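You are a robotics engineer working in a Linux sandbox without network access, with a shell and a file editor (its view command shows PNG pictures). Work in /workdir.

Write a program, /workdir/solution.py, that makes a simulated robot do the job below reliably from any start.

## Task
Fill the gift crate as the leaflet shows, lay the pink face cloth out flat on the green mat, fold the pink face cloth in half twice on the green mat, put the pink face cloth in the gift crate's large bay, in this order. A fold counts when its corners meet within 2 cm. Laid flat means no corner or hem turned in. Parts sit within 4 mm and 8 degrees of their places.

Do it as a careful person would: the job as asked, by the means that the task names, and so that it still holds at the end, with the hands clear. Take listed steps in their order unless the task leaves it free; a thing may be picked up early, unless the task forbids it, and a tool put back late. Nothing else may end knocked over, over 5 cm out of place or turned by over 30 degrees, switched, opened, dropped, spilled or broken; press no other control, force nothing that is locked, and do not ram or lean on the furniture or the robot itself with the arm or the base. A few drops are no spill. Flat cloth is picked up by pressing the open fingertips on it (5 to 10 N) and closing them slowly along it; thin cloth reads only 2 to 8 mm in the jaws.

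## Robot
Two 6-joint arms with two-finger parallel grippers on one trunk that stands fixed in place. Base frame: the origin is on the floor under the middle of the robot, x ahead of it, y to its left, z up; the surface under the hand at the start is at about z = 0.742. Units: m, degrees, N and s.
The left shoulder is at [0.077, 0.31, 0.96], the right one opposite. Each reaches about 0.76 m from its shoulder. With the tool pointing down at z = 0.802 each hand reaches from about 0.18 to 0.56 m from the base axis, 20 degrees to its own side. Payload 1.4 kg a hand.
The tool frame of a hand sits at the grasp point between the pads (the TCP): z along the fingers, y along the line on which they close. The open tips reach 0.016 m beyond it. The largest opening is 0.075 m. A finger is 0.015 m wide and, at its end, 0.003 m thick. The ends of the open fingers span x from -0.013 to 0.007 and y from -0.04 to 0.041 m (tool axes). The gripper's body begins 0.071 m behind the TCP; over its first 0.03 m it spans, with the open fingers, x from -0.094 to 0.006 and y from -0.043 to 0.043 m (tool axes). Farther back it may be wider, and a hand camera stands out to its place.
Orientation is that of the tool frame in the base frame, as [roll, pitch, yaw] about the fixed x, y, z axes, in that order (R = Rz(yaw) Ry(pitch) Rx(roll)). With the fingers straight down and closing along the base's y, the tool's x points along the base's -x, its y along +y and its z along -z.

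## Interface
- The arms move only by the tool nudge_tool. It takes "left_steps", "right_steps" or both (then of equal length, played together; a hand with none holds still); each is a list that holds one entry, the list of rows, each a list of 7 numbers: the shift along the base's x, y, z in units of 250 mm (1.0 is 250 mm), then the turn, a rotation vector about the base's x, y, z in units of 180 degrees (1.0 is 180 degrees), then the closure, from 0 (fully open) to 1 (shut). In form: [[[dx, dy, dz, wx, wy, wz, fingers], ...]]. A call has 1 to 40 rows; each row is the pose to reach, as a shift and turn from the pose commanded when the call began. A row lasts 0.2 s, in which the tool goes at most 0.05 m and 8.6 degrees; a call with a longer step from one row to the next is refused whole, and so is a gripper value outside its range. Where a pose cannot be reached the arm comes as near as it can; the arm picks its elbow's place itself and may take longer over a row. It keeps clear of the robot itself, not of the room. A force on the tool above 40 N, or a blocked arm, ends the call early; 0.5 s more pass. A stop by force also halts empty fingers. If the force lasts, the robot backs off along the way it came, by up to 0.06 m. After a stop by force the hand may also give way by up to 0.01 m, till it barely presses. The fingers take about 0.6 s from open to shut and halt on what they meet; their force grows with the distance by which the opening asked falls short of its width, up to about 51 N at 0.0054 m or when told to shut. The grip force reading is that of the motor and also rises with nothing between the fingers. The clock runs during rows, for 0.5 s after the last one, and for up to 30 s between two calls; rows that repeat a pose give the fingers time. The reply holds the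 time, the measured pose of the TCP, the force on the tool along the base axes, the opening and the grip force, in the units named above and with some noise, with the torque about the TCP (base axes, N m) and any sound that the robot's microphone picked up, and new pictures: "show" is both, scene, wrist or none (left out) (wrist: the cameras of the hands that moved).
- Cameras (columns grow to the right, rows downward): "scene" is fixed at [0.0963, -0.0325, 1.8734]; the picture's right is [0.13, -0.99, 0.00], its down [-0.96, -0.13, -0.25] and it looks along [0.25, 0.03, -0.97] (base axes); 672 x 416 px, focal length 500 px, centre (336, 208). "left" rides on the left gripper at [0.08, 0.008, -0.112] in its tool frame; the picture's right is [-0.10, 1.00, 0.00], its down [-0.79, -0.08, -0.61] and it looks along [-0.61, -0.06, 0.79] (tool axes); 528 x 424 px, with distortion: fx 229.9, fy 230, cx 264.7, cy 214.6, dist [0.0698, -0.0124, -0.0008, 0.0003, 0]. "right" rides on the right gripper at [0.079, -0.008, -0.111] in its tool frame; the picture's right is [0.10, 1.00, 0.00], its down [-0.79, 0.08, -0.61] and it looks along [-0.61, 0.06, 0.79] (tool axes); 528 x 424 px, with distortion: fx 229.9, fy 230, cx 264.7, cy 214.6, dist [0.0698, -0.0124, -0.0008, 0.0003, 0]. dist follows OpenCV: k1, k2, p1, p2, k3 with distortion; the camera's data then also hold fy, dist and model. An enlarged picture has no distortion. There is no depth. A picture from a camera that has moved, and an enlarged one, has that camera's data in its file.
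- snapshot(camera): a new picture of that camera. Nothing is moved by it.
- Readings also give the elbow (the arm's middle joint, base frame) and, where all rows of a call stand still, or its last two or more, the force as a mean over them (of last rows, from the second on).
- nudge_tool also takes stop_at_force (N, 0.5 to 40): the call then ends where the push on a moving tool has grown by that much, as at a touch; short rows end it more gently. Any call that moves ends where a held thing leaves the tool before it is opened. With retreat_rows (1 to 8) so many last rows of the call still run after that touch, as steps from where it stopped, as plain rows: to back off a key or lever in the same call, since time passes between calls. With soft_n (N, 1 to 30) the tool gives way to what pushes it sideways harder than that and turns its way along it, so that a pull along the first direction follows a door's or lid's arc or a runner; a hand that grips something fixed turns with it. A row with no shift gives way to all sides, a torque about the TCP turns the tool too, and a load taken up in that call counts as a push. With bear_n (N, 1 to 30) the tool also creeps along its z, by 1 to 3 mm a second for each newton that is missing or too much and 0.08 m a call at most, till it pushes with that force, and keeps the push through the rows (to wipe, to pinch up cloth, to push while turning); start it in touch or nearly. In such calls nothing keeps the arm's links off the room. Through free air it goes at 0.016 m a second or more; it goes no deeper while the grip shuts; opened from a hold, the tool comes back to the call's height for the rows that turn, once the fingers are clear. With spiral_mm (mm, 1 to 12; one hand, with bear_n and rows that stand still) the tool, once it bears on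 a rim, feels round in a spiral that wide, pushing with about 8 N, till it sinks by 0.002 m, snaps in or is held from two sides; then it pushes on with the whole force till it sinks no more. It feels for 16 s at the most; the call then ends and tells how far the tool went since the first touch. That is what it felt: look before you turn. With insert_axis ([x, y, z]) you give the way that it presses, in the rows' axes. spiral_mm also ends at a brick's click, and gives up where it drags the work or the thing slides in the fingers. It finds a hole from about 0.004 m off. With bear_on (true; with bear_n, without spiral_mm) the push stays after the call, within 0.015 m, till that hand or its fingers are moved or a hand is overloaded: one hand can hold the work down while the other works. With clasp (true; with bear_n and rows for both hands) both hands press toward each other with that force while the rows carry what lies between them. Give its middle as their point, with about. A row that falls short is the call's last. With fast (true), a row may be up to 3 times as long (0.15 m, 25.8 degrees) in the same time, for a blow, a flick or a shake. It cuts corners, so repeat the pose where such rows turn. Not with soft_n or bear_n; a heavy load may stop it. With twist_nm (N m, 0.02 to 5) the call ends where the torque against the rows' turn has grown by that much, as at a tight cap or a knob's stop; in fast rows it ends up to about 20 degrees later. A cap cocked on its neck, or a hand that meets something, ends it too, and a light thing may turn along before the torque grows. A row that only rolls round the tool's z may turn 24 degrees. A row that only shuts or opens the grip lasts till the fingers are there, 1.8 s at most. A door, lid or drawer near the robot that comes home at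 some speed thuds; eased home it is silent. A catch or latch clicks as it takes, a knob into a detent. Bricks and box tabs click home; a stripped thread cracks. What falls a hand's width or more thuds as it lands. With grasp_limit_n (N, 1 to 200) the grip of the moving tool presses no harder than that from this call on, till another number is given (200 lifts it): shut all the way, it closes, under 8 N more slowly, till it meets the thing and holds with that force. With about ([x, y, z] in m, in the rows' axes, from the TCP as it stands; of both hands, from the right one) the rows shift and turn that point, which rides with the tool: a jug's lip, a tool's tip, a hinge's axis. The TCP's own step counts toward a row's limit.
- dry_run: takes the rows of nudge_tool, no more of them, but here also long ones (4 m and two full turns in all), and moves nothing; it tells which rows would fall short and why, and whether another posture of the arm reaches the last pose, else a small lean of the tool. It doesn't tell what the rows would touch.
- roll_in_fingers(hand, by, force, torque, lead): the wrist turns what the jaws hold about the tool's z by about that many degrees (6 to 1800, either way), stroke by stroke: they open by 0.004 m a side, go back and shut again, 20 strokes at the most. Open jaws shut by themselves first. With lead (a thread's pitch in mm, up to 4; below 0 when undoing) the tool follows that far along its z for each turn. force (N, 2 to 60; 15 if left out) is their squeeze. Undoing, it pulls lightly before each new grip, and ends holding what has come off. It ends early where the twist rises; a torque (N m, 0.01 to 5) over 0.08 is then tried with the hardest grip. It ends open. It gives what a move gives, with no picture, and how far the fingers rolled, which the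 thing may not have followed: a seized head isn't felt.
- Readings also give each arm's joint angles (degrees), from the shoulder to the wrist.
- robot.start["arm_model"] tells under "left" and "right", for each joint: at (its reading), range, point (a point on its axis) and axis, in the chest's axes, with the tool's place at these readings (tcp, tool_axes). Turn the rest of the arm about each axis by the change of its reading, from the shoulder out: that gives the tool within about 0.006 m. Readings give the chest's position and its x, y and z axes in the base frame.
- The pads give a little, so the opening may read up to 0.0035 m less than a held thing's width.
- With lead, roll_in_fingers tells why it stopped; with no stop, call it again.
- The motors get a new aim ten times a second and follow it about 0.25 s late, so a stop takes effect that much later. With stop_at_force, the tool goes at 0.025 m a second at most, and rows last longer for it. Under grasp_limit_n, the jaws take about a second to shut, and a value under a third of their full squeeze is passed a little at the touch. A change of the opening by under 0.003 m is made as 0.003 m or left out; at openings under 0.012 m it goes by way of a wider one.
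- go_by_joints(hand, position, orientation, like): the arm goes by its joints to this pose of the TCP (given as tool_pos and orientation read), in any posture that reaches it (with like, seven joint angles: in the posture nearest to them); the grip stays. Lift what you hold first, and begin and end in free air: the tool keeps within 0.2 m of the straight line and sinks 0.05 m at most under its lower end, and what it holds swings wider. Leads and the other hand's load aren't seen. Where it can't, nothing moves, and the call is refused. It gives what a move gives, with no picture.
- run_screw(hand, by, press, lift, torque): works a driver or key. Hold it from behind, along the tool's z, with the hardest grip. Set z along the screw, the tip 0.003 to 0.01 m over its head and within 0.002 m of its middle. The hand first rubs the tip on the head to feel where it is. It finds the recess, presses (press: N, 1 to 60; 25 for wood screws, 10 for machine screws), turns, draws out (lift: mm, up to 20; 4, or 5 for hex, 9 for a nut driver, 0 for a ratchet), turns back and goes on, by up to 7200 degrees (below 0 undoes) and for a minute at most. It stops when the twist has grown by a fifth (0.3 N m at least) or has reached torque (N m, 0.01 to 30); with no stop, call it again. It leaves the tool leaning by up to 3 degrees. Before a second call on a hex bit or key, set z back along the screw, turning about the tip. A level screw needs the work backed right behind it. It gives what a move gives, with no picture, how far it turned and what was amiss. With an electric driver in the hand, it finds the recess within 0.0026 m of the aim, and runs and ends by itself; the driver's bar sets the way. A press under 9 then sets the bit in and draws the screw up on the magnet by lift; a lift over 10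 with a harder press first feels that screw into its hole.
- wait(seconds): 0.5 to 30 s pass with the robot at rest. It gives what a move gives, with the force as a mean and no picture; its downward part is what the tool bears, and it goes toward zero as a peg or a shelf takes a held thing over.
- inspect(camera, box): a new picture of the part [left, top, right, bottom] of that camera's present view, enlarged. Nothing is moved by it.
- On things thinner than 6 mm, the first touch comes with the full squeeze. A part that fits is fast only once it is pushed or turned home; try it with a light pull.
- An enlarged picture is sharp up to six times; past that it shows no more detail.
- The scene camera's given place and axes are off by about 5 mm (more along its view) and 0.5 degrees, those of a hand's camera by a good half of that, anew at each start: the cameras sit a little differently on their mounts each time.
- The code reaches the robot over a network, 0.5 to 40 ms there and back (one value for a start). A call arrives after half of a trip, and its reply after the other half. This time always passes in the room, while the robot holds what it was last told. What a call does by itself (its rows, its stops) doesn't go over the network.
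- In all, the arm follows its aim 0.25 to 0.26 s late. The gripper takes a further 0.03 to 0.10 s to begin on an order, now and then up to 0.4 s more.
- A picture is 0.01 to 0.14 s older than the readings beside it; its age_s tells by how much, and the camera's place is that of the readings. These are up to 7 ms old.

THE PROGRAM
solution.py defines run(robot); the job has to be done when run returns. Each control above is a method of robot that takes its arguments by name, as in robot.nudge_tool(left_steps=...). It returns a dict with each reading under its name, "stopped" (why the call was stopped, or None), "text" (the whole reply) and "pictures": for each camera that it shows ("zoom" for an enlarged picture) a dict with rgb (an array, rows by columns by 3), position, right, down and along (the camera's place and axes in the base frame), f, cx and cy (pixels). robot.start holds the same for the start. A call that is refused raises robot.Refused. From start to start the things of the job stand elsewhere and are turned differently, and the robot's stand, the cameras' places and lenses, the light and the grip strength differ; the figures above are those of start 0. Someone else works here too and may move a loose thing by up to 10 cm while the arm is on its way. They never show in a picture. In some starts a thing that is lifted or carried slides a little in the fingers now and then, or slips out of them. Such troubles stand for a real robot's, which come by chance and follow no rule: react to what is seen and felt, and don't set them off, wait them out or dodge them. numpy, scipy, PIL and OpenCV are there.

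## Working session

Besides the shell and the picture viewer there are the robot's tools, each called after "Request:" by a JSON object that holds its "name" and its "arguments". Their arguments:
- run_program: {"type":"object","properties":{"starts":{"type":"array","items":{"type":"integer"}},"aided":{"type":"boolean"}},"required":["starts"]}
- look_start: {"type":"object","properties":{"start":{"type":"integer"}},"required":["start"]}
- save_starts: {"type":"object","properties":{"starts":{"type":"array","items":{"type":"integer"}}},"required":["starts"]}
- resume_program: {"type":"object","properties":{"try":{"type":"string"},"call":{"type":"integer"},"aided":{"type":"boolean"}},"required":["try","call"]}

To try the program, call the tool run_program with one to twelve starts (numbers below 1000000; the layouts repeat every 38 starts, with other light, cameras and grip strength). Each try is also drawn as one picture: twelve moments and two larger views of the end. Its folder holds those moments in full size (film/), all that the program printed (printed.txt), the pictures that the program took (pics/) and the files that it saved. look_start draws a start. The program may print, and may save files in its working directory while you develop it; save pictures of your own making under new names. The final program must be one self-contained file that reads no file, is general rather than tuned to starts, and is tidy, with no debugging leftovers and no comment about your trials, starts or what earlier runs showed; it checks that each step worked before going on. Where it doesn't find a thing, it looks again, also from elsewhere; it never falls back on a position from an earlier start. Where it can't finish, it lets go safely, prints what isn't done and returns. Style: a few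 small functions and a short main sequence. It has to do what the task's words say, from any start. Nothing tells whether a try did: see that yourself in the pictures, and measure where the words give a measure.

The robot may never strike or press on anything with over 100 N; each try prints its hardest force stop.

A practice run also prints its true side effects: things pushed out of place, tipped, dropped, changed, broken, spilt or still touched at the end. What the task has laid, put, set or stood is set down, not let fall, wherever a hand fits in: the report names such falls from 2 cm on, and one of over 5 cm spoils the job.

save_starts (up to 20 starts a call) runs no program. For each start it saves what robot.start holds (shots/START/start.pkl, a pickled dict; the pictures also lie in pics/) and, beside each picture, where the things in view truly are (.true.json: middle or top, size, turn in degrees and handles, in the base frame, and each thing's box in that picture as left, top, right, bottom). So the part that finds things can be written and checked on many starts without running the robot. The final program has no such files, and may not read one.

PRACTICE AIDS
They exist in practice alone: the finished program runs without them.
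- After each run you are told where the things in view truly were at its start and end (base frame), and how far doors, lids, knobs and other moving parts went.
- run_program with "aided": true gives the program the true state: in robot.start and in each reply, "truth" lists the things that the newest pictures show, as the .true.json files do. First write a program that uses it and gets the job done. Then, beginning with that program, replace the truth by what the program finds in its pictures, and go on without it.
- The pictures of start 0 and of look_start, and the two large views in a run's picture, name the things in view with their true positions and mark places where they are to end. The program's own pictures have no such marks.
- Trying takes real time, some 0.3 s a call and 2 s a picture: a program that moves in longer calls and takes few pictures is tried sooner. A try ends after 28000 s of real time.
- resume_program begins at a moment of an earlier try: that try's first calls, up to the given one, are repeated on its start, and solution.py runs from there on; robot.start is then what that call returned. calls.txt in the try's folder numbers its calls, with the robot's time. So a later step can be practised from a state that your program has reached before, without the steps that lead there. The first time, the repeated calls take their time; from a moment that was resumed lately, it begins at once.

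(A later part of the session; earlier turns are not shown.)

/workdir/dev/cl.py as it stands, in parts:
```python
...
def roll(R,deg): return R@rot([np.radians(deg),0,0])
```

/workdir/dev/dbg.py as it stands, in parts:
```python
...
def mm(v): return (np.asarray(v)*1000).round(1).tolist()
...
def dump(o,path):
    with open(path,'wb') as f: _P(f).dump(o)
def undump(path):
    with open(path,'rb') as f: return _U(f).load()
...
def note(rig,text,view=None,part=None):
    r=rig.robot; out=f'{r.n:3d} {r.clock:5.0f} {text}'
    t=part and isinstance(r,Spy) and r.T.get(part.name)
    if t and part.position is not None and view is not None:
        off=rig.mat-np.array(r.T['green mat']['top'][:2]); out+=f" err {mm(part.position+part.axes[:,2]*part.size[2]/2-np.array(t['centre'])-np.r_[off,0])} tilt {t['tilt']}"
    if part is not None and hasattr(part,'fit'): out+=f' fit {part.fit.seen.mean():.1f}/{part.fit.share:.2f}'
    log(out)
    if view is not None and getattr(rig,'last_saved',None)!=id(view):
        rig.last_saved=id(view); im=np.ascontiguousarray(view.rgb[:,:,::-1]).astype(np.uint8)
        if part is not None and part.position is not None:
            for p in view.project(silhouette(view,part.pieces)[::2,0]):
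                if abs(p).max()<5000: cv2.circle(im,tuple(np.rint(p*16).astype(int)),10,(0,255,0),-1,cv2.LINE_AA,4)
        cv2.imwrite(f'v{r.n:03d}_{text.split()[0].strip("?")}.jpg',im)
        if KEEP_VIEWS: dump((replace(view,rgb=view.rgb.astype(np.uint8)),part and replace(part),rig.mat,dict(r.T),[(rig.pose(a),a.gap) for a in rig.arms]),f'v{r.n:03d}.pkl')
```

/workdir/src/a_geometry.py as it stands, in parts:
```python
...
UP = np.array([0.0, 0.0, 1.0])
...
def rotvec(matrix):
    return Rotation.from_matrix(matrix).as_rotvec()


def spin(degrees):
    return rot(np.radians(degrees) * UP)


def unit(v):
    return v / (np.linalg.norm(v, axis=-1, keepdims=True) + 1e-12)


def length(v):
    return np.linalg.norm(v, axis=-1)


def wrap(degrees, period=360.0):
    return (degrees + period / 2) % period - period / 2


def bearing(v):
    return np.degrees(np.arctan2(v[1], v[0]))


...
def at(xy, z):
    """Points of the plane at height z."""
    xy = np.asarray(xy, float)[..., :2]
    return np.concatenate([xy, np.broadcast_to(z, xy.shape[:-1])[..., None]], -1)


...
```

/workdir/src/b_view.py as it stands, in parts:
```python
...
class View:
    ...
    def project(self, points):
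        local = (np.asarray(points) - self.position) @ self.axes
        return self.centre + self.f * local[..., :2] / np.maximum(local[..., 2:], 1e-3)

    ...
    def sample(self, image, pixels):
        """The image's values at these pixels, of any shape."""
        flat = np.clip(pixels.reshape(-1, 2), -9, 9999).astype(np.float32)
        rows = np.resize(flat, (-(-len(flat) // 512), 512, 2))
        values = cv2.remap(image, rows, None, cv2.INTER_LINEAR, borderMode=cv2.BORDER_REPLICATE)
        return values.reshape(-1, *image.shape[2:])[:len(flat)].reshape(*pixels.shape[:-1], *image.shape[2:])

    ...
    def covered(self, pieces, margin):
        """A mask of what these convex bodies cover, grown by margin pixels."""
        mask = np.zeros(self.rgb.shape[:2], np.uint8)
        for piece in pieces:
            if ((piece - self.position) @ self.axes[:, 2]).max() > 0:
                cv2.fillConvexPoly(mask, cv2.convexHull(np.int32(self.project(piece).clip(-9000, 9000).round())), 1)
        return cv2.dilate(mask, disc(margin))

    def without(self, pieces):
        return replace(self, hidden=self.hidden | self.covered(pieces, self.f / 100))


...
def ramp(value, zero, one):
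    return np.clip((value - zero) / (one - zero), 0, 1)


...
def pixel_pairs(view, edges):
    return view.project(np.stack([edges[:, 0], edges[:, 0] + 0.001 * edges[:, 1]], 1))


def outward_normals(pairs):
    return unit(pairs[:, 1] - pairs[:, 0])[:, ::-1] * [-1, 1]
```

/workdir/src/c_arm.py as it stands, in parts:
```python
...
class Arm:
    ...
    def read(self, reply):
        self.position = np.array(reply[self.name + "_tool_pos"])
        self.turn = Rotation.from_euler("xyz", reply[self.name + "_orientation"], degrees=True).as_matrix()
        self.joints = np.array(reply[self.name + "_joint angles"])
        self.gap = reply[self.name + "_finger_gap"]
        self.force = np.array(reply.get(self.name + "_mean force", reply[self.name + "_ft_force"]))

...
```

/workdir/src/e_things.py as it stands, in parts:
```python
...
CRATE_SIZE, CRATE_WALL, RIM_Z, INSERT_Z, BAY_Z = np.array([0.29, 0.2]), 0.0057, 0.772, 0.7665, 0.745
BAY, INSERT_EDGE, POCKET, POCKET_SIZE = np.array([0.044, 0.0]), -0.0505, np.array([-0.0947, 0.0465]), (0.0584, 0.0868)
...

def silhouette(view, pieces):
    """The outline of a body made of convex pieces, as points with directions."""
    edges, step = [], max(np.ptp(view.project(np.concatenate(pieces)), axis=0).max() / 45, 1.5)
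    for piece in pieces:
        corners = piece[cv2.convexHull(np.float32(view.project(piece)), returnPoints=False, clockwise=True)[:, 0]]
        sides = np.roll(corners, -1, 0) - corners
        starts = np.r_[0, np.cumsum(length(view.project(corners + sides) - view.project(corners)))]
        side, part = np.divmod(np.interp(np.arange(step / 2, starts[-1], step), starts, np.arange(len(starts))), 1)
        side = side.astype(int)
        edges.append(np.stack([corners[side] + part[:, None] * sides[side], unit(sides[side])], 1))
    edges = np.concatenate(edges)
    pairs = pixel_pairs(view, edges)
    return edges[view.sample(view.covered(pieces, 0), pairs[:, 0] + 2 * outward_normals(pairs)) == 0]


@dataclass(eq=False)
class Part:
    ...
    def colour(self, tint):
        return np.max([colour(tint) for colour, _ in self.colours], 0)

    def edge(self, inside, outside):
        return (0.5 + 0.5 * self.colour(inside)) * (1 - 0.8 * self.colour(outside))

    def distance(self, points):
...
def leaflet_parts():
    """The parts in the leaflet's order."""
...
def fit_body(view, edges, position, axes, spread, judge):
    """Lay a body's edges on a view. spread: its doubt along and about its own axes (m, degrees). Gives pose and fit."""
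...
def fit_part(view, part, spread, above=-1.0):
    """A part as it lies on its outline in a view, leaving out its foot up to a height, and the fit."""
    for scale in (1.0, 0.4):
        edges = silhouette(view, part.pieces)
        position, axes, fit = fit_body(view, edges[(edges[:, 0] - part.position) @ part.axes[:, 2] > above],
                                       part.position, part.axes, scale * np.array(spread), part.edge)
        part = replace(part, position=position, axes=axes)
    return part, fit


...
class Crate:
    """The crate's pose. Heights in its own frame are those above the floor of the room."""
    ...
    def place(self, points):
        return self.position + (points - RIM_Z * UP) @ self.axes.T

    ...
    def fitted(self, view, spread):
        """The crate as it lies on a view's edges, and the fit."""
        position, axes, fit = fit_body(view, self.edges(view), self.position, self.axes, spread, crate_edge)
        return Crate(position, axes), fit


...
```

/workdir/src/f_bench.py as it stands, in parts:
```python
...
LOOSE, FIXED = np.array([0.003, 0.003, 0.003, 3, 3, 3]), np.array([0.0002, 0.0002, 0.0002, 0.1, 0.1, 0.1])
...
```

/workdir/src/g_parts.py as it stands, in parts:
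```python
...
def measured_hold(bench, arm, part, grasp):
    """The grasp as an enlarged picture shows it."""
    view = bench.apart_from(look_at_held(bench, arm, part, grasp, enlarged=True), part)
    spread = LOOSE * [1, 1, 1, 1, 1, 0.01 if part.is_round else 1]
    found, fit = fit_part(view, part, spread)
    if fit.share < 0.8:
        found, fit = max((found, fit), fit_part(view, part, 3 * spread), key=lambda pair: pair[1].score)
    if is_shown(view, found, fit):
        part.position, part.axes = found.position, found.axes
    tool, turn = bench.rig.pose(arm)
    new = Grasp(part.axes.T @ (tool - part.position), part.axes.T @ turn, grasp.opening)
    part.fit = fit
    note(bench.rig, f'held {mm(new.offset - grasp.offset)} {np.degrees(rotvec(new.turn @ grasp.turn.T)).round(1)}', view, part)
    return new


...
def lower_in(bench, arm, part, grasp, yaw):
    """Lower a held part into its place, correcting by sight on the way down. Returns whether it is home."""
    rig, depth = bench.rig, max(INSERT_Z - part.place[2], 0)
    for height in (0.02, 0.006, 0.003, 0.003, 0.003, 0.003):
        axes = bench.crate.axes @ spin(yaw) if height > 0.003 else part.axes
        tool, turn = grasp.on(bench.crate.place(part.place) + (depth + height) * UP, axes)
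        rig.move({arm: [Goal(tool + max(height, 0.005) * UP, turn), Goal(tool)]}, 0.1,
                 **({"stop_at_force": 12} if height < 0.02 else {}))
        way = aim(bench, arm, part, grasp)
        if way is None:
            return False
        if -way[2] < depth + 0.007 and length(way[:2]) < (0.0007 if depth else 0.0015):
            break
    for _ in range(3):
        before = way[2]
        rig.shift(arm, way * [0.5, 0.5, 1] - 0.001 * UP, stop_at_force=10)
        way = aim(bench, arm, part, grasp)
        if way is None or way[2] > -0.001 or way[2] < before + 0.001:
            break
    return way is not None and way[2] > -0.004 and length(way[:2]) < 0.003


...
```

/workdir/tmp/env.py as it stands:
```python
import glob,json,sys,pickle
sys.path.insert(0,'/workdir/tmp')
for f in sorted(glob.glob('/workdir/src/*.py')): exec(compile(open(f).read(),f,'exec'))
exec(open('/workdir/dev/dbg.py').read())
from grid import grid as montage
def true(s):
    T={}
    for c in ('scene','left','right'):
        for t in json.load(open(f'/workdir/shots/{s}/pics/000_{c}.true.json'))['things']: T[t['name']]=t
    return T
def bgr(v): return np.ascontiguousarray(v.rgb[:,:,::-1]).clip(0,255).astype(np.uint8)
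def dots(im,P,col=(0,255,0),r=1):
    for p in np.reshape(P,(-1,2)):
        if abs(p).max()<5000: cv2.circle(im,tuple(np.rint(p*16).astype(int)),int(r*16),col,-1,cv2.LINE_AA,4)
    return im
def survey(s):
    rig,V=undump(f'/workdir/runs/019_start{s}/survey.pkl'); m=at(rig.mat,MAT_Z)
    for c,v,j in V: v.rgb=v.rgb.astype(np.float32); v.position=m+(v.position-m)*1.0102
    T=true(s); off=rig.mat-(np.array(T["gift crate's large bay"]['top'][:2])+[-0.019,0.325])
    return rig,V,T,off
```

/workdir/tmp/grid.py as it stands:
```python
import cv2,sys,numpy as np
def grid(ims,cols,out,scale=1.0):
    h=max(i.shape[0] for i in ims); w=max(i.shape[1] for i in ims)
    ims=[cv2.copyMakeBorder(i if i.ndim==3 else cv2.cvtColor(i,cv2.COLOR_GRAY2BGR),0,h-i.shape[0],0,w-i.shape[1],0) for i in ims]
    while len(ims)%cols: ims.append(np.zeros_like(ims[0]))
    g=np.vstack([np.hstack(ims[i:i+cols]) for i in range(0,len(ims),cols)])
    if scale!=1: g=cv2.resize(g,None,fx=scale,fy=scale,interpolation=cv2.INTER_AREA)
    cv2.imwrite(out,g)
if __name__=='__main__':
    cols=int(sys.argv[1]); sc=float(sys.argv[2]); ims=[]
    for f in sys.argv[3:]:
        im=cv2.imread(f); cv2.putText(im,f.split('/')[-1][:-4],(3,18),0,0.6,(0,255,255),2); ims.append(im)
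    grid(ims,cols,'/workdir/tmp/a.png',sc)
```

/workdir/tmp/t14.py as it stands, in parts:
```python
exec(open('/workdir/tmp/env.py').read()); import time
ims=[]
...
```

Request:
{"name": "run_program", "arguments": {"starts": [5,6], "aided": true}}

```text
start 5: the program ran to its end; ended at 379 s after 289 calls; force stops 0; side effects: none; picture: runs/025_start5/film.png
truly, at the start (base frame, m): soap dish middle [0.307, 0.153, 0.753], turned -20.0 degrees; round soap middle [0.422, 0.217, 0.752], turned 49.0 degrees; bath oil vial middle [0.338, 0.242, 0.776], turned 86.0 degrees; salt jar middle [0.566, 0.221, 0.773], turned 124.0 degrees; pink face cloth middle [0.436, -0.08, 0.763], its own corners [[0.425, -0.007, 0.746], [0.382, -0.103, 0.745], [0.491, -0.207, 0.745], [0.482, 0.011, 0.747]], 34% lying open; green mat top [0.433, -0.075, 0.742], turned 90.0 degrees; gift crate's large bay top [0.452, -0.4, 0.745], turned 90.0 degrees; green cap middle [0.311, 0.309, 0.753], turned -90.0 degrees; yellow cap middle [0.353, 0.309, 0.753], turned -90.0 degrees; pink cap middle [0.394, 0.309, 0.753], turned -90.0 degrees; pink cap middle [0.311, 0.35, 0.753], turned -90.0 degrees; yellow cap middle [0.353, 0.35, 0.753], turned -90.0 degrees; green cap middle [0.394, 0.35, 0.753], turned -90.0 degrees; cap tray middle [0.353, 0.35, 0.744], turned -90.0 degrees; yellow cap middle [0.311, 0.392, 0.753], turned -90.0 degrees; green cap middle [0.353, 0.392, 0.753], turned -90.0 degrees
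truly, at the end (base frame, m): soap dish middle [0.313, -0.354, 0.769], turned 90.0 degrees; round soap middle [0.312, -0.353, 0.793], turned -116.0 degrees; bath oil vial middle [0.312, -0.419, 0.794], turned 27.0 degrees; salt jar middle [0.312, -0.467, 0.791], turned 125.0 degrees; pink face cloth middle [0.436, -0.08, 0.763], its own corners [[0.425, -0.007, 0.746], [0.382, -0.103, 0.745], [0.491, -0.207, 0.745], [0.482, 0.011, 0.747]], 34% lying open; gift crate's large bay top [0.451, -0.4, 0.745], turned 90.0 degrees; lavender soap middle [0.368, -0.595, 0.752], turned -86.0 degrees; yellow cap middle [0.311, 0.392, 0.753], turned -90.0 degrees; gift crate middle [0.407, -0.4, 0.756], turned -90.0 degrees; green cap middle [0.353, 0.392, 0.753], turned -90.0 degrees; brown soap box left front ear middle [0.322, -0.709, 0.741], turned to 0.0 degrees (shut 90.0, open 0.0); pink cap middle [0.311, 0.35, 0.753], turned -90.0 degrees; pink cap middle [0.394, 0.392, 0.753], turned -90.0 degrees; yellow cap middle [0.353, 0.35, 0.753], turned -90.0 degrees; lip balm display middle [0.463, 0.55, 0.782], turned -90.0 degrees; cap tray middle [0.353, 0.35, 0.744], turned -90.0 degrees
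truly, parts that move: brown soap box left front ear turns from 90 (shut) to 0 (open) degrees: 0 at the start, 0 to 0 on the way, 0 at the end; brown soap box left side turns from 90 (shut) to 0 (open) degrees: 0 at the start, 0 to 0 on the way, 0 at the end; brown soap box left back ear turns from 90 (shut) to 0 (open) degrees: 0 at the start, 0 to 0 on the way, 0 at the end

start 6: the program ran to its end; ended at 362 s after 254 calls; force stops 0; side effects: none; picture: runs/025_start6/film.png
truly, at the start (base frame, m): soap dish middle [0.278, 0.391, 0.751], turned 120.0 degrees; round soap middle [0.375, 0.4, 0.752], turned -64.0 degrees; bath oil vial middle [0.546, 0.437, 0.776], turned -114.0 degrees; salt jar middle [0.454, 0.386, 0.773], turned 95.0 degrees; pink face cloth middle [0.415, 0.166, 0.763], its own corners [[0.432, 0.231, 0.748], [0.364, 0.167, 0.745], [0.438, 0.024, 0.745], [0.468, 0.24, 0.746]], 34% lying open; green mat top [0.383, 0.125, 0.742], turned 90.0 degrees; gift crate's large bay top [0.402, -0.2, 0.745], turned 90.0 degrees; green cap middle [0.262, 0.509, 0.753], turned -90.0 degrees; pink cap middle [0.262, 0.55, 0.753], turned -90.0 degrees; yellow cap middle [0.262, 0.591, 0.753], turned -90.0 degrees; yellow cap middle [0.303, 0.509, 0.753], turned -90.0 degrees; yellow cap middle [0.303, 0.55, 0.753], turned -90.0 degrees; green cap middle [0.303, 0.591, 0.753], turned -90.0 degrees; cap tray middle [0.303, 0.55, 0.744], turned -90.0 degrees; pink cap middle [0.344, 0.509, 0.753], turned -90.0 degrees; green cap middle [0.344, 0.55, 0.753], turned -90.0 degrees
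truly, at the end (base frame, m): soap dish middle [0.261, -0.154, 0.769], turned 90.0 degrees; round soap middle [0.259, -0.155, 0.793], turned -139.0 degrees; bath oil vial middle [0.26, -0.22, 0.794], turned 15.0 degrees; salt jar middle [0.26, -0.267, 0.791], turned 62.0 degrees; pink face cloth middle [0.415, 0.166, 0.763], its own corners [[0.432, 0.231, 0.748], [0.364, 0.167, 0.745], [0.438, 0.024, 0.745], [0.468, 0.24, 0.746]], 34% lying open; green mat top [0.383, 0.125, 0.742], turned 90.0 degrees; gift crate's large bay top [0.399, -0.2, 0.745], turned 90.0 degrees; pink cap middle [0.262, 0.55, 0.753], turned -90.0 degrees; green cap middle [0.262, 0.509, 0.753], turned -90.0 degrees; yellow cap middle [0.262, 0.591, 0.753], turned -90.0 degrees; yellow cap middle [0.303, 0.55, 0.753], turned -90.0 degrees; yellow cap middle [0.303, 0.509, 0.753], turned -90.0 degrees; green cap middle [0.303, 0.591, 0.753], turned -90.0 degrees; brown soap box left front ear middle [0.271, -0.509, 0.741], turned to 0.0 degrees (shut 90.0, open 0.0); brown soap box wall top middle [0.25, -0.62, 0.741], turned to 0.0 degrees (shut 90.0, open 0.0); brown soap box inner wall middle [0.227, -0.62, 0.741], turned to 0.0 degrees (shut 90.0, open 0.0)
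truly, parts that move: brown soap box wall top turns from 90 (shut) to 0 (open) degrees: 0 at the start, 0 to 0 on the way, 0 at the end; brown soap box inner wall turns from 90 (shut) to 0 (open) degrees: 0 at the start, 0 to 0 on the way, 0 at the end; brown soap box front wall turns from 90 (shut) to 0 (open) degrees: -0 at the start, -0 to -0 on the way, -0 at the end; brown soap box left front ear turns from 90 (shut) to 0 (open) degrees: 0 at the start, 0 to 0 on the way, 0 at the end; brown soap box left side turns from 90 (shut) to 0 (open) degrees: 0 at the start, 0 to 0 on the way, 0 at the end; brown soap box right front ear turns from 90 (shut) to 0 (open) degrees: 0 at the start, 0 to 0 on the way, 0 at the end; brown soap box right side turns from 90 (shut) to 0 (open) degrees: 0 at the start, 0 to 0 on the way, 0 at the end; brown soap box left back ear turns from 90 (shut) to 0 (open) degrees: 0 at the start, 0 to 0 on the way, 0 at the end
```

```bash
cd /workdir; tmp/L 5 'PLAN|aim|held|left\?' 300 105 | awk '/left\?/{printf " | %s %s %s%s%s\n",$4,$5,$6,$7,$8; next} /aim/{printf "%s %s %s%s%s %s",$1,$3,$4,$5,$6,$9; next} {print}' | head -90
```

```text
 30    42 PLAN soap dish left 0.0056 at [295.0, -90.0, 742.0] yaw -20->-65 lean 0 gap 0.075
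 41    73 held [-0.6, -0.6, -0.2] [ 0.4 -1.1  0.4] err [1.0, 0.2, 4.7] tilt 1 fit 0.7/0.99
 48    81 PLAN soap dish right 0.0107 at [305.0, -357.3, 758.0] yaw 115->-90 lean 0 gap 0.075
 59   107 held [0.0, -3.0, -0.4] [-0.8  0.7  0.6] err [-0.7, 3.9, -0.1] tilt 1 fit 0.6/0.79
62 aim [-1.6,-0.3,-30.8] 0.78 | 0.77 0.90 [0.3,-0.5,-1.0]
65 aim [-0.7,-0.2,-14.9] 0.71 | 0.84 0.88 [0.0,-0.2,-0.3]
68 aim [-0.3,-0.1,-12.0] 0.76 | 0.73 0.88 [0.0,-0.0,-0.6]
71 aim [1.6,-1.0,-3.0] 0.77 | 0.66 0.78 [0.7,-0.3,-0.2]
74 aim [1.6,-1.0,-2.9] 0.76 | 0.65 0.82 [0.8,-0.4,-0.3]
 | 0.57 0.66 [0.2,2.7,4.1]
 78   124 PLAN round soap left 0.0107 at [280.0, 0.0, 742.0] yaw -60->-75 lean 10 gap 0.075
 88   143 held [-0.5, 0.8, -1.0] [-1.1 -0.6  0. ] err [0.1, -0.4, 3.5] tilt 1 fit 0.7/1.00
 94   151 PLAN round soap right 0.0067 at [303.3, -357.5, 779.6] yaw 60->-90 lean 0 gap 0.075
105   175 held [-0.6, -2.1, 0.2] [ 0.7 -0.3 -0. ] err [-0.4, 2.2, -1.3] tilt 0 fit 0.6/0.92
108 aim [-1.3,-2.2,-20.7] 0.87 | 0.91 0.93 [-0.1,0.2,-0.0]
111 aim [0.2,-0.3,-6.5] 0.80 | 0.87 0.86 [-0.0,0.2,0.3]
114 aim [1.6,-0.5,-0.5] 0.82 | 0.89 0.92 [0.2,0.3,0.3]
 | 0.95 0.96 [0.0,0.2,0.4]
118   187 PLAN bath oil vial left 0.0164 at [265.0, 0.0, 742.0] yaw -59->-59 lean 0 gap 0.048
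129   205 held [0.9, -1.6, -2.1] [ 0.9  0.5 -0. ] err [-0.6, 0.1, 4.9] tilt 1 fit 0.5/0.98
134   212 PLAN bath oil vial right 0.0158 at [303.4, -424.6, 757.6] yaw -30->-90 lean 0 gap 0.048
144   233 held [1.7, -1.5, -0.6] [ 0.3 -0.2 -0. ] err [-0.5, 0.2, -2.4] tilt 0 fit 0.5/1.00
147 aim [-1.0,-2.3,-31.8] 0.89 | 1.06 0.89 [-0.2,-0.7,-0.7]
150 aim [-1.2,0.6,-15.2] 0.94 | 0.94 0.98 [-1.1,-0.4,-0.3]
153 aim [-0.2,0.4,-10.7] 0.94 | 0.90 0.98 [-1.5,-0.7,-0.6]
156 aim [0.4,-0.9,-1.4] 0.94 | 0.87 0.65 [1.7,0.6,0.3]
159 aim [0.1,-0.9,-1.6] 0.93 | 0.92 0.82 [0.1,-0.4,-0.4]
 | 0.77 0.82 [-0.3,0.7,-0.5]
163   249 PLAN salt jar left 0.0169 at [265.0, 0.0, 742.0] yaw -120->-60 lean 0 gap 0.066
175   271 held [-1.8, -2.3, -4.4] [-1.  -0.9 -0. ] err [0.1, -1.7, 3.8] tilt 1 fit 0.5/0.98
180   277 PLAN salt jar right 0.0159 at [302.1, -473.6, 756.1] yaw -30->-90 lean 0 gap 0.066
191   298 held [-0.1, -2.6, -0.8] [ 1.6 -0.1 -0. ] err [-1.3, 1.5, 0.7] tilt 0 fit 0.6/1.00
194 aim [-0.8,0.6,-27.9] 0.88 | 0.77 0.91 [0.5,-0.6,-0.5]
197 aim [0.6,-2.9,-15.7] 0.90 | 0.90 0.93 [0.3,-0.3,-0.2]
200 aim [0.6,0.9,-10.9] 0.88 | 0.86 0.91 [0.4,-0.2,-0.2]
203 aim [0.0,1.0,-10.9] 0.89 | 0.84 0.89 [0.3,-0.3,-0.1]
206 aim [1.6,-0.2,-10.4] 0.86 | 0.82 0.91 [0.7,-0.6,-0.4]
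209 aim [-1.4,2.6,-11.9] 0.89 | 0.85 0.86 [0.0,-0.0,0.0]
212 aim [0.8,-2.9,-5.7] 0.89 | 0.88 0.93 [0.4,0.2,-0.2]
215 aim [0.2,-1.6,-5.1] 0.92 | 0.88 0.95 [0.3,-0.1,-0.4]
218   320 held [-0.4, -0.3, -0.4] [ 0.5  0.  -0. ] err [-1.2, 2.5, 1.2] tilt 3 fit 0.6/0.97
221 aim [-2.3,-1.1,-28.8] 0.88 | 0.78 0.88 [0.1,-0.6,-0.8]
224 aim [0.2,-2.4,-15.1] 0.91 | 0.85 0.90 [0.0,-0.7,-0.6]
227 aim [0.5,0.9,-11.6] 0.90 | 0.80 0.87 [-0.1,-0.6,-0.5]
230 aim [0.6,1.1,-11.4] 0.92 | 0.87 0.89 [0.1,-0.3,-0.4]
233 aim [0.5,0.6,-11.1] 0.90 | 0.86 0.88 [0.1,-0.4,-0.3]
236 aim [-0.7,0.7,-11.1] 0.87 | 0.88 0.94 [-0.2,0.1,-0.1]
239 aim [-0.4,-0.8,-5.5] 0.93 | 0.61 0.90 [-0.4,-0.2,-0.2]
242 aim [-0.1,-0.7,-5.6] 0.93 | 0.81 0.89 [0.0,-0.2,-0.3]
245   341 held [0.1, -0.2, -0.3] [ 0.2  0.1 -0. ] err [-1.3, 1.0, 0.7] tilt 3 fit 0.6/1.00
248 aim [-0.9,-0.8,-27.0] 0.87 | 0.81 0.88 [0.5,-1.0,-0.9]
251 aim [-0.2,-2.1,-16.3] 0.89 | 0.83 0.89 [-0.0,-0.7,-0.7]
254 aim [0.3,0.4,-11.0] 0.90 | 0.79 0.90 [-0.2,-0.3,-0.2]
257 aim [0.4,-0.7,-5.9] 0.91 | 0.86 0.92 [0.3,-0.1,-0.3]
260 aim [0.4,-0.7,-6.1] 0.92 | 0.88 0.92 [0.2,-0.1,-0.4]
263   356 held [0.2, 0.2, -0.0] [ 0.1 -0.   0. ] err [-1.7, 1.9, 1.1] tilt 2 fit 0.6/1.00
266 aim [-0.1,2.6,-29.0] 0.89 | 0.86 0.93 [0.5,-0.8,-0.9]
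269 aim [1.8,1.1,-14.0] 0.88 | 0.83 0.89 [0.4,-0.6,-0.8]
272 aim [0.9,0.0,-11.6] 0.86 | 0.84 0.89 [0.4,-0.4,-0.5]
275 aim [-0.8,0.0,-11.9] 0.86 | 0.82 0.86 [-0.2,-0.2,-0.3]
278 aim [-0.0,-0.5,-10.6] 0.89 | 0.88 0.90 [-0.2,-0.0,-0.2]
281 aim [0.9,-0.9,-5.5] 0.91 | 0.85 0.93 [0.3,0.2,-0.2]
284 aim [0.8,-1.1,-5.5] 0.89 | 0.83 0.91 [0.3,0.1,-0.2]
 | 0.66 0.69 [-1.4,1.4,0.4]
```

```bash
cd /workdir/runs/025_start5;  python3 /workdir/tmp/grid.py 3 1 v175_held.jpg v191_held.jpg v218_held.jpg v059_held.jpg v144_held.jpg v105_held.jpg
```

```text
[ WARN:0@0.012] global loadsave.cpp:275 findDecoder imread_('v105_held.jpg'): can't open/read file: check file path/integrity
Traceback (most recent call last):
  File "/workdir/tmp/grid.py", line 13, in <module>
    grid(ims,cols,'/workdir/tmp/a.png',sc)
    ~~~~^^^^^^^^^^^^^^^^^^^^^^^^^^^^^^^^^^
  File "/workdir/tmp/grid.py", line 3, in grid
    h=max(i.shape[0] for i in ims); w=max(i.shape[1] for i in ims)
  File "/workdir/tmp/grid.py", line 3, in <genexpr>
    h=max(i.shape[0] for i in ims); w=max(i.shape[1] for i in ims)
          ^^^^^^^
AttributeError: 'NoneType' object has no attribute 'shape'
```

View /workdir/tmp/a.png

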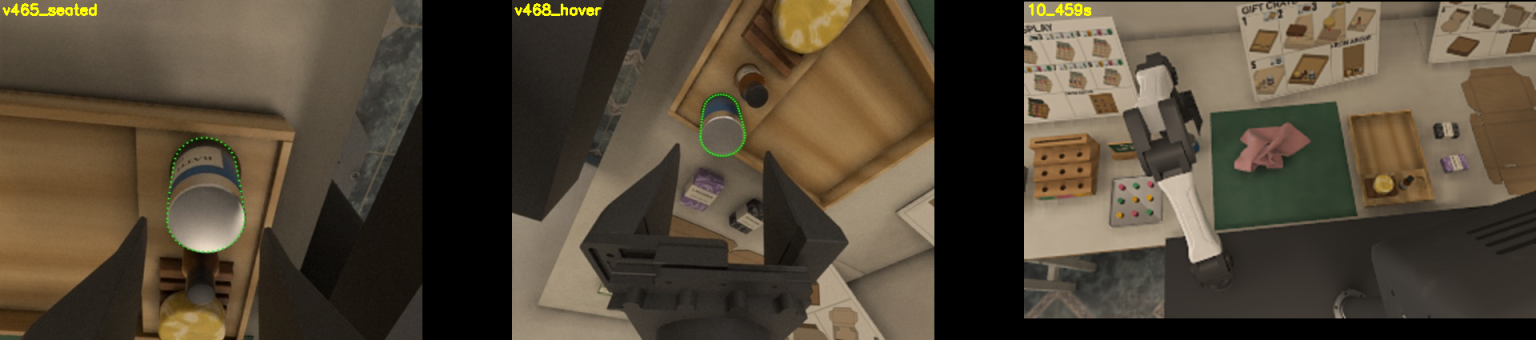

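```bash
cd /workdir; sed -i "s/getattr(rig,'last_saved',None)!=id(view)/getattr(rig,'last_saved',None)!=r.n/; s/rig.last_saved=id(view)/rig.last_saved=r.n/" dev/dbg.py; cd runs/025_start5; ls v*held.jpg ../025_start6/v*held.jpg | tr '\n' ' '; python3 /workdir/tmp/grid.py 3 1 $(ls v175_held.jpg v191_held.jpg v218_held.jpg v245_held.jpg v059_held.jpg v144_held.jpg 2>/dev/null) 
```

```text
../025_start6/v041_held.jpg ../025_start6/v060_held.jpg ../025_start6/v098_held.jpg ../025_start6/v114_held.jpg ../025_start6/v142_held.jpg ../025_start6/v165_held.jpg ../025_start6/v174_held.jpg ../025_start6/v180_held.jpg ../025_start6/v212_held.jpg ../025_start6/v228_held.jpg v041_held.jpg v059_held.jpg v088_held.jpg v129_held.jpg v144_held.jpg v175_held.jpg v191_held.jpg v218_held.jpg v245_held.jpg v263_held.jpg 
```

View /workdir/tmp/a.png

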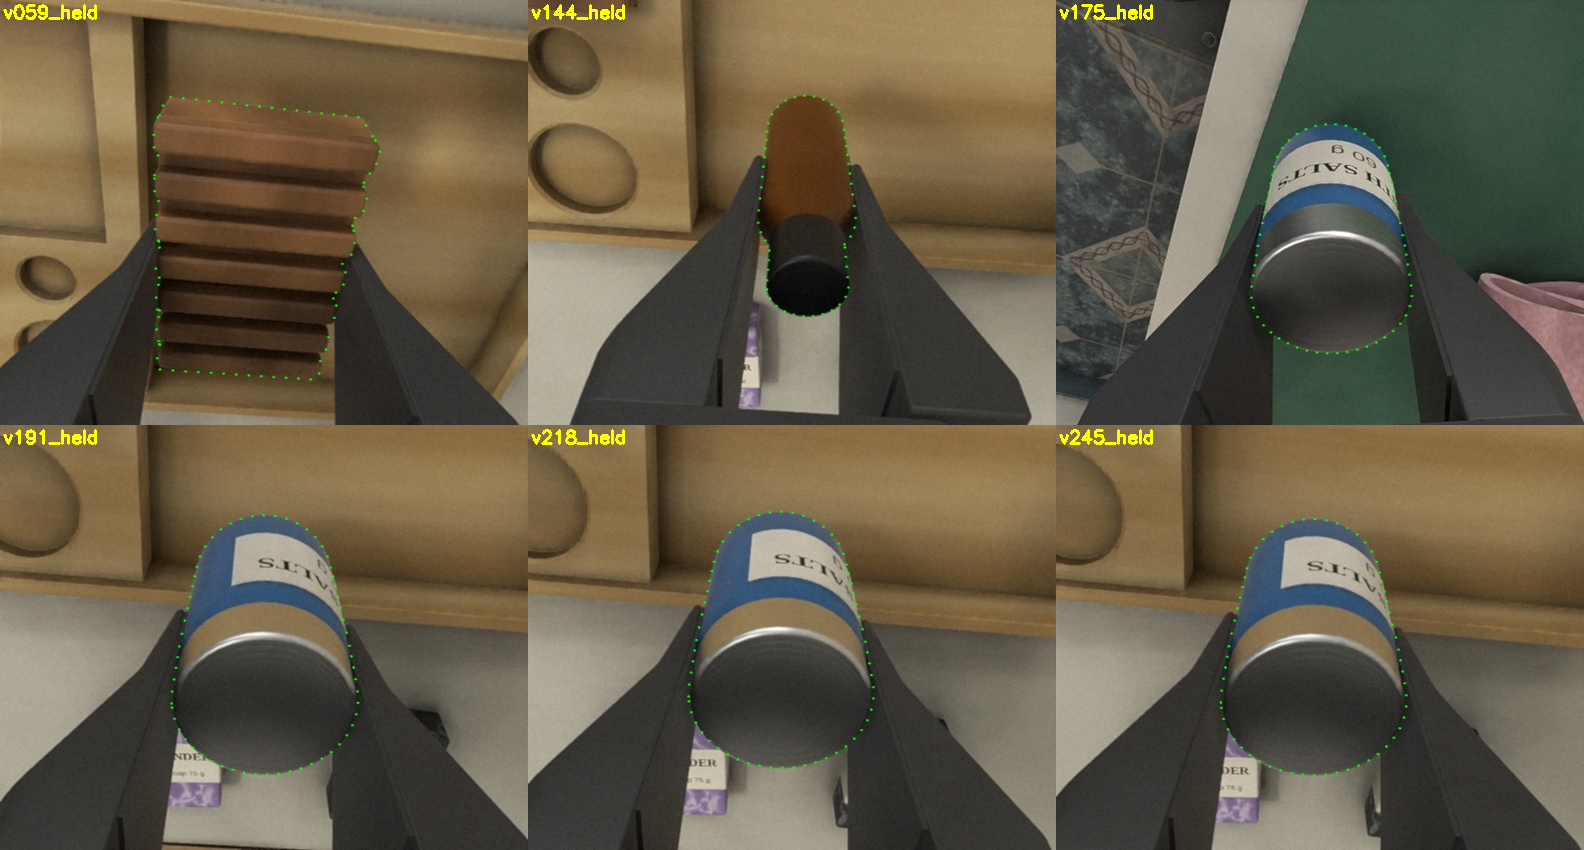

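```bash
cd /workdir; cat > tmp/t15.py <<'E'
exec(open('/workdir/tmp/env.py').read())
ims=[]; DATA=[]
for s in (5,6):
  rig,(bench,)=undump(f'runs/025_start{s}/filled.pkl'); yaw0=bearing(bench.crate.axes[:,0]); held=None; acc=[]
  def flush():
    if held and acc:
        v,p,n=held; d=np.array(acc[:4]); m=np.median(d,0); c=p.position+p.axes[:,2]*p.size[2]/2; ray=unit((c-v.position)@v.axes)
        print(s,n,p.name,'true-est cam',mm(m[:3]),'along',round(1000*m[:3]@ray,1),'sd',mm(d[:,:3].std(0)),'tilt true/est',m[3:].round(1))
        DATA.append((v,replace(p,position=p.position+v.axes@m[:3]),m[3]))
  for f in sorted(glob.glob(f'runs/025_start{s}/v*.pkl')):
    v,p,mat,T,poses=undump(f); v.rgb=v.rgb.astype(np.float32); n=int(f[-7:-4])
    if glob.glob(f[:-4]+'_held.jpg'): flush(); held=(v,p,n); acc=[]; continue
    if not glob.glob(f[:-4]+'_left.jpg') or poses[1][1]>p.size[0]+0.003 or not held or held[1].name!=p.name: continue
    tc=np.array(T['gift crate']['centre']); tp=np.array(T[p.name]['centre']); c=p.position+p.axes[:,2]*p.size[2]/2
    guess=Crate(at(c+tc-tp,RIM_Z),spin(yaw0))
    hide=p.pieces+[q for o in bench.parts[:[o.name for o in bench.parts].index(p.name)] for q in replace(o,position=guess.place(o.place),axes=guess.axes).pieces]
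    cr,fit=guess.fitted(v.without(hide),(0.004,0.004,0.003,0.7,0.7,1.2))
    true_c=cr.position+cr.axes@((tp-tc-0.016*UP)@spin(T['gift crate']['yaw']+90))
    hv,hp,_=held; est=v.position+v.axes@((hp.position+hp.axes[:,2]*p.size[2]/2-hv.position)@hv.axes); ez=v.axes@(hp.axes[:,2]@hv.axes)
    acc.append(np.r_[(true_c-est)@v.axes,T[p.name]['tilt'],np.degrees(np.arccos(ez@cr.axes[:,2]))])
  flush()
dump(DATA,'tmp/held.pkl')
for v,p,t in DATA:
    if p.name in('salt jar','soap dish'): ims.append(dots((255*(bgr(v)/255)**0.7).astype(np.uint8),v.project(silhouette(v,p.pieces)[:,0]),(0,255,0),0.8))
montage([ims[i] for i in (0,1,4,5,-1)],3,'tmp/a.png')
E
python3 tmp/t15.py
```

```text
5 59 soap dish true-est cam [0.0, -1.4, 1.8] along 1.9 sd [0.1, 0.1, 0.1] tilt true/est [ 2. nan]
5 88 round soap true-est cam [3.1, -1.6, 9.0] along 9.0 sd [0.1, 0.2, 0.2] tilt true/est [ 1.  10.4]
5 144 bath oil vial true-est cam [-0.5, -1.0, 2.0] along 2.1 sd [0.4, 0.2, 0.4] tilt true/est [ 1. nan]
5 191 salt jar true-est cam [-0.6, -1.8, 4.0] along 4.1 sd [0.4, 0.4, 0.3] tilt true/est [ 3. nan]
5 218 salt jar true-est cam [-0.5, -1.8, 4.4] along 4.5 sd [0.2, 0.5, 0.2] tilt true/est [3.  0.9]
5 245 salt jar true-est cam [-0.5, -1.8, 5.0] along 5.1 sd [0.4, 0.4, 0.3] tilt true/est [3.  0.7]
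5 263 salt jar true-est cam [-0.6, -1.3, 5.0] along 5.1 sd [0.4, 0.3, 0.2] tilt true/est [ 3. nan]
6 60 soap dish true-est cam [0.5, -1.3, 0.5] along 0.5 sd [0.3, 0.4, 0.5] tilt true/est [ 1. nan]
6 114 round soap true-est cam [0.6, -1.1, 0.7] along 0.7 sd [0.3, 0.2, 0.3] tilt true/est [ 1. nan]
6 142 bath oil vial true-est cam [-3.8, 0.5, -0.8] along -0.9 sd [0.0, 0.0, 0.0] tilt true/est [ 1.  10.1]
6 165 bath oil vial true-est cam [-0.5, -0.7, 1.6] along 1.7 sd [0.2, 0.3, 0.3] tilt true/est [1.  0.3]
6 174 bath oil vial true-est cam [-1.1, -0.9, 2.4] along 2.4 sd [0.0, 0.0, 0.0] tilt true/est [0.  0.7]
6 180 bath oil vial true-est cam [-0.7, -1.0, 1.6] along 1.7 sd [0.4, 0.4, 0.2] tilt true/est [0.5 nan]
6 228 salt jar true-est cam [-0.4, -1.7, 0.5] along 0.6 sd [0.4, 0.3, 0.2] tilt true/est [ 1. nan]/workdir/tmp/t15.py:20: RuntimeWarning: invalid value encountered in arccos
  acc.append(np.r_[(true_c-est)@v.axes,T[p.name]['tilt'],np.degrees(np.arccos(ez@cr.axes[:,2]))])
```

View /workdir/tmp/a.png

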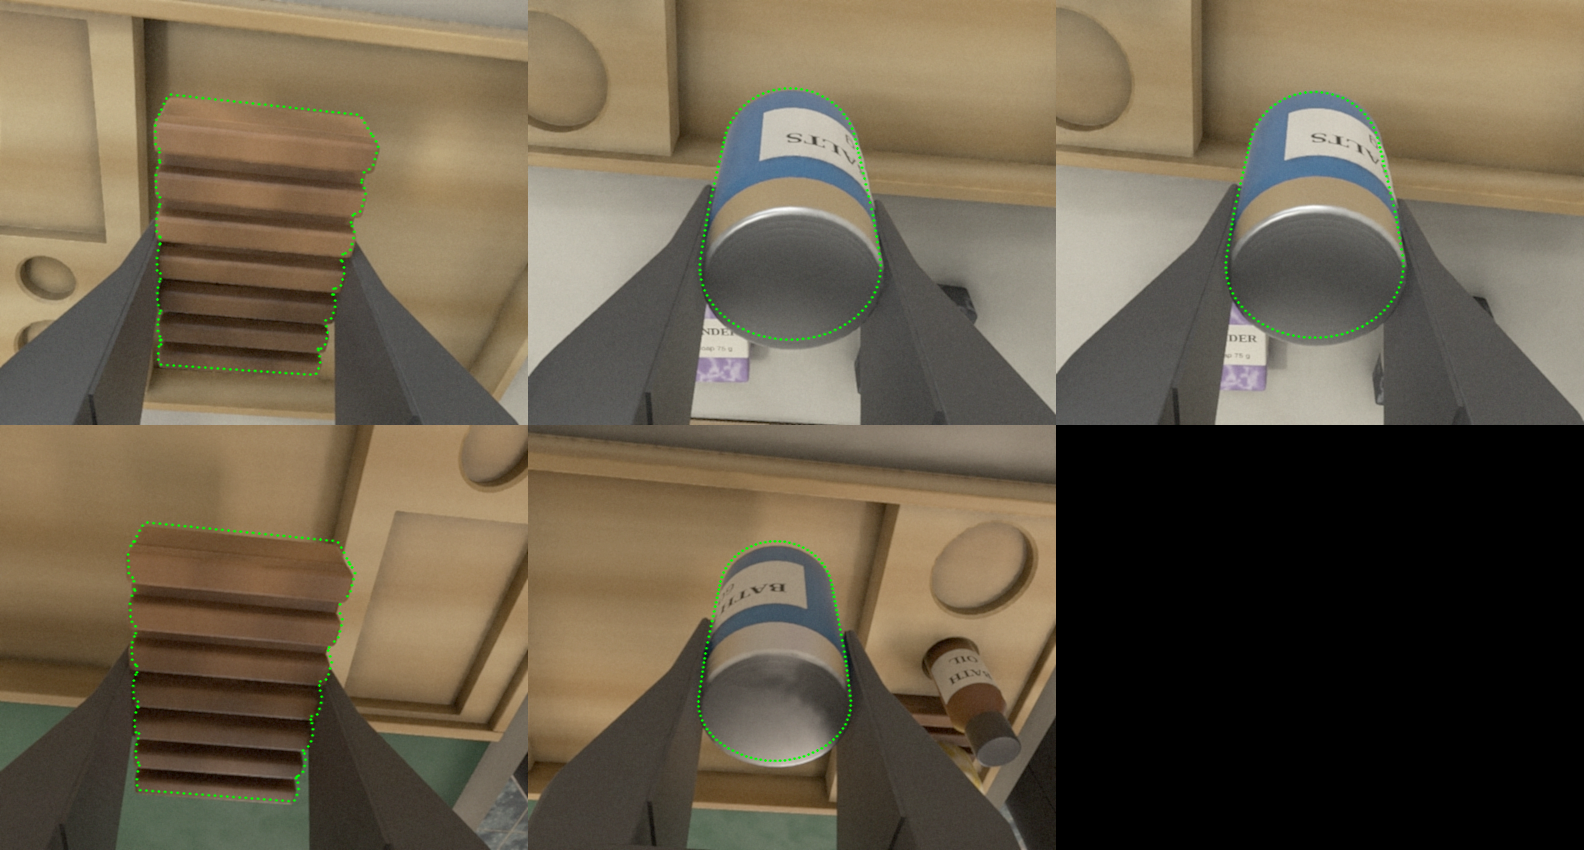

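```bash
cd /workdir && python3 - <<'E'
s=open('src/e_things.py').read()
a=s.index('def silhouette'); b=s.index('@dataclass(eq=False)')
s=s[:a]+'''def contours(view, pieces):
    """The outline of each convex piece, as points with directions, and which of them lie on that of the whole."""
    edges, step = [], max(np.ptp(view.project(np.concatenate(pieces)), axis=0).max() / 45, 1.5)
    for piece in pieces:
        corners = piece[cv2.convexHull(np.float32(view.project(piece)), returnPoints=False, clockwise=True)[:, 0]]
        sides = np.roll(corners, -1, 0) - corners
        starts = np.r_[0, np.cumsum(length(view.project(corners + sides) - view.project(corners)))]
        side, part = np.divmod(np.interp(np.arange(step / 2, starts[-1], step), starts, np.arange(len(starts))), 1)
        side = side.astype(int)
        edges.append(np.stack([corners[side] + part[:, None] * sides[side], unit(sides[side])], 1))
    edges = np.concatenate(edges)
    pairs = pixel_pairs(view, edges)
    return edges, view.sample(view.covered(pieces, 0), pairs[:, 0] + 2 * outward_normals(pairs)) == 0


'''+s[b:]
s=s.replace('''        return (0.5 + 0.5 * self.colour(inside)) * (1 - 0.8 * self.colour(outside))
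''','''        darker = ramp(inside[..., 2] - outside[..., 2], 0.0, 0.3)
        return (0.5 + 0.5 * self.colour(inside)) * (1 - (0.9 - 0.6 * darker) * self.colour(outside))

    def outline(self, view, above=-1.0):
        """Its edges in a view, leaving out its foot up to a height; from near by, also the ridges on its top."""
        edges, outer = contours(view, self.pieces)
        height, eye = (edges[:, 0] - self.position) @ self.axes[:, 2], view.position - self.position
        ridges = (height > self.size[2] - 0.0015) & (eye @ self.axes[:, 2] > max(0.5 * length(eye), 0.05)) & (
            view.f / length(eye) > 1000)
        return edges[(outer | ridges) & (height > above)]
''')
s=s.replace('''        edges = silhouette(view, part.pieces)
        position, axes, fit = fit_body(view, edges[(edges[:, 0] - part.position) @ part.axes[:, 2] > above],
                                       part.position, part.axes, scale * np.array(spread), part.edge)
''','''        position, axes, fit = fit_body(view, part.outline(view, above), part.position, part.axes,
                                       scale * np.array(spread), part.edge)
''')
open('src/e_things.py','w').write(s)
s=open('dev/dbg.py').read()
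s=s.replace("silhouette(view,part.pieces)[::2,0]","part.outline(view)[::2,0]")
open('dev/dbg.py','w').write(s)
s=open('src/g_parts.py').read()
s=s.replace('''    spread = LOOSE * [1, 1, 1, 1, 1, 0.01 if part.is_round else 1]
    found, fit = fit_part(view, part, spread)
    if fit.share < 0.8:
        found, fit = max((found, fit), fit_part(view, part, 3 * spread), key=lambda pair: pair[1].score)
''','''    found, fit = fit_part(view, part, LOOSE * ([1, 1, 1, 0.05, 0.05, 0.01] if part.is_round else 1))
    for spread in (LOOSE, 3 * LOOSE):
        slid, better = fit_part(view, part, spread) if fit.score < 0.85 else (found, fit)
        if better.score > fit.score + 0.12:
            found, fit = slid, better
''')
s=s.replace("way[2] > -0.004 and","way[2] > -0.0055 and")
open('src/g_parts.py','w').write(s)
E
cat > tmp/t16.py <<'E'
exec(open('/workdir/tmp/env.py').read()); ims=[]
for v,p,t in undump('tmp/held.pkl'):
    c=lambda q:q.position+q.axes[:,2]*q.size[2]/2; ray=unit(c(p)-v.position); out=[]
    for sp in (LOOSE*[1,1,1,.05,.05,.01],LOOSE):
        q,f=fit_part(v,p,sp); out.append(f'{1000*(c(q)-c(p))@ray:5.1f} {np.degrees(rotvec(q.axes@p.axes.T)).round(1)} sc {f.score:.2f} sh {f.share:.2f} n {f.seen.sum()}')
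    print(p.name[-4:],*out,sep=' | ')
for s,run,ns in ((5,'024',(59,62,85)),(6,'024',(76,79,107,136,180)),(5,'025',(78,)),(5,'024',(33,)),(6,'024',(50,51,52))):
  for n in ns:
    for f in glob.glob(f'runs/{run}_start{s}/v{n:03d}.pkl'):
        v,p,mat,T,poses=undump(f); v.rgb=v.rgb.astype(np.float32); p=replace(leaflet_parts()[0],position=p.position,axes=p.axes); out=[]
        if 'gift crate' in T and T['soap dish']['centre'][2]>0.76:
            cr,_=Crate(at(p.position[:2]-spin(bearing(p.axes[:,0]))[:2,:2]@POCKET*np.sign(p.axes[0,0]),RIM_Z),spin(wrap(bearing(p.axes[:,0]),180))).fitted(v.without(p.pieces),(.005,.005,.003,.7,.7,1.5))
            p=replace(p,position=cr.place(p.place),axes=cr.axes); ab=0.011
        else: p.position=at(p.position,T['soap dish']['centre'][2]-0.0115); ab=-1
        for sp in ((0.001,0.001,0.0007,0.5,0.5,1),LOOSE):
            q,f=fit_part(v,p,sp,ab); out.append(f'{mm(q.position-p.position)} {np.degrees(rotvec(q.axes@p.axes.T)).round(1)} sc {f.score:.2f} sh {f.share:.2f}')
        print(s,n,int(v.f),*out,sep=' | '); E=v.project(q.outline(v,ab)[:,0]); ims.append(dots(bgr(v),E,(0,255,0),0.8))
montage(ims[:3],3,'tmp/a.png')
E
python3 tmp/t16.py
```

```text
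dish |  -1.8 [ 0.  -0.1 -0. ] sc 0.78 sh 0.86 n 272 |  -1.8 [ 0.  -0.6  0. ] sc 0.80 sh 0.90 n 270
soap |  -9.1 [-0. -0.  0.] sc 0.97 sh 1.00 n 93 |  -9.0 [-0.1 -0.1 -0.2] sc 0.96 sh 1.00 n 93
vial |  -2.1 [ 0. -0.  0.] sc 0.96 sh 1.00 n 60 |  -1.7 [0.2 0.  0.3] sc 0.95 sh 1.00 n 58
 jar |  -4.1 [ 0.  0. -0.] sc 0.90 sh 1.00 n 75 |  -3.7 [0.3 0.1 0.6] sc 0.90 sh 1.00 n 75
 jar |  -4.5 [ 0. -0.  0.] sc 0.89 sh 0.97 n 74 |  -3.6 [0.7 0.1 0.4] sc 0.90 sh 1.00 n 74
 jar |  -5.1 [ 0.  0. -0.] sc 0.89 sh 0.99 n 75 |  -3.9 [0.9 0.1 0.5] sc 0.88 sh 1.00 n 75
 jar |  -5.1 [ 0.  0. -0.] sc 0.89 sh 1.00 n 75 |  -3.8 [1.  0.1 0.3] sc 0.88 sh 1.00 n 75
dish |  -0.8 [-0.1 -0.1  0. ] sc 0.92 sh 0.97 n 276 |  -0.9 [-0.2 -0.2 -0. ] sc 0.92 sh 0.97 n 275
soap |  -0.7 [ 0.  0. -0.] sc 0.79 sh 0.90 n 93 |  -0.7 [-0.1  0.2 -0. ] sc 0.80 sh 0.90 n 93
vial |   0.8 [-0.  0.  0.] sc 0.95 sh 0.96 n 55 |   1.0 [ 0.1  0.1 -0.2] sc 0.97 sh 0.96 n 53
vial |  -1.6 [ 0.  0. -0.] sc 0.97 sh 1.00 n 59 |  -1.3 [0.2 0.  0.1] sc 0.98 sh 1.00 n 57
vial |  -2.4 [ 0.  0. -0.] sc 0.99 sh 1.00 n 56 |  -1.8 [ 0.3 -0.   0.1] sc 0.98 sh 1.00 n 57
vial |  -1.7 [ 0.  0. -0.] sc 0.98 sh 1.00 n 57 |  -1.2 [ 0.3 -0.   0. ] sc 0.98 sh 1.00 n 57
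 jar |  -0.6 [-0. -0.  0.] sc 0.90 sh 0.93 n 71 |   0.0 [-0.6 -0.1 -0. ] sc 0.90 sh 0.93 n 72
5 | 59 | 395 | [-0.8, 0.5, 1.3] [-0.5  0.1  0.1] sc 0.83 sh 0.92 | [-0.8, 0.8, 1.8] [-0.3  0.3  0. ] sc 0.85 sh 0.92
5 | 62 | 241 | [-0.8, 0.5, 0.9] [-0.5 -0.1  0.2] sc 0.80 sh 0.91 | [-0.6, 2.2, 3.5] [ 1.1  0.2 -0. ] sc 0.84 sh 0.91
5 | 85 | 399 | [0.2, -0.2, 1.7] [-0.4 -0.   0.2] sc 0.77 sh 0.88 | [-0.1, 1.2, 3.5] [ 0.9  0.8 -0.2] sc 0.82 sh 0.91
6 | 76 | 386 | [-0.4, -0.5, 1.2] [ 0.4 -0.1 -0.1] sc 0.80 sh 0.88 | [-0.2, -0.7, 1.6] [ 0.3 -0.4 -0.2] sc 0.81 sh 0.88
6 | 79 | 241 | [-0.5, 0.0, 0.7] [ 0.4 -0.1 -0.2] sc 0.81 sh 0.89 | [-0.3, -1.4, 2.8] [-0.7  0.5  0.1] sc 0.81 sh 0.88
6 | 107 | 372 | [0.3, 0.1, 1.1] [ 0.5  0.1 -0.4] sc 0.84 sh 0.94 | [0.3, 0.1, 1.2] [ 0.5  0.2 -0.3] sc 0.85 sh 0.94
6 | 136 | 380 | [0.0, -0.1, 1.3] [ 0.5 -0.1  0.6] sc 0.82 sh 0.90 | [0.1, -0.4, 1.7] [ 0.3 -0.1  0.6] sc 0.84 sh 0.90
6 | 180 | 390 | [-0.3, -0.1, 1.3] [0.4 0.1 0.1] sc 0.83 sh 0.92 | [-0.2, -0.6, 1.9] [0.1 0.3 0.1] sc 0.84 sh 0.91
5 | 78 | 241 | [-0.2, -0.3, 1.3] [-0.5  0.1  0.1] sc 0.78 sh 0.86 | [-0.2, 1.4, 3.7] [ 1.   0.9 -0.3] sc 0.82 sh 0.89
5 | 33 | 241 | [-1.1, 0.3, 2.6] [ 0.1  0.4 -0.4] sc 0.78 sh 0.92 | [0.3, -0.5, 4.9] [-1.4 -0.2  0.2] sc 0.88 sh 0.98
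6 | 51 | 241 | [0.1, 0.1, 0.5] [-0.1 -0.1  0. ] sc 0.88 sh 0.96 | [0.0, -0.2, 0.8] [-0.4 -0.2 -0.1] sc 0.88 sh 0.96
```

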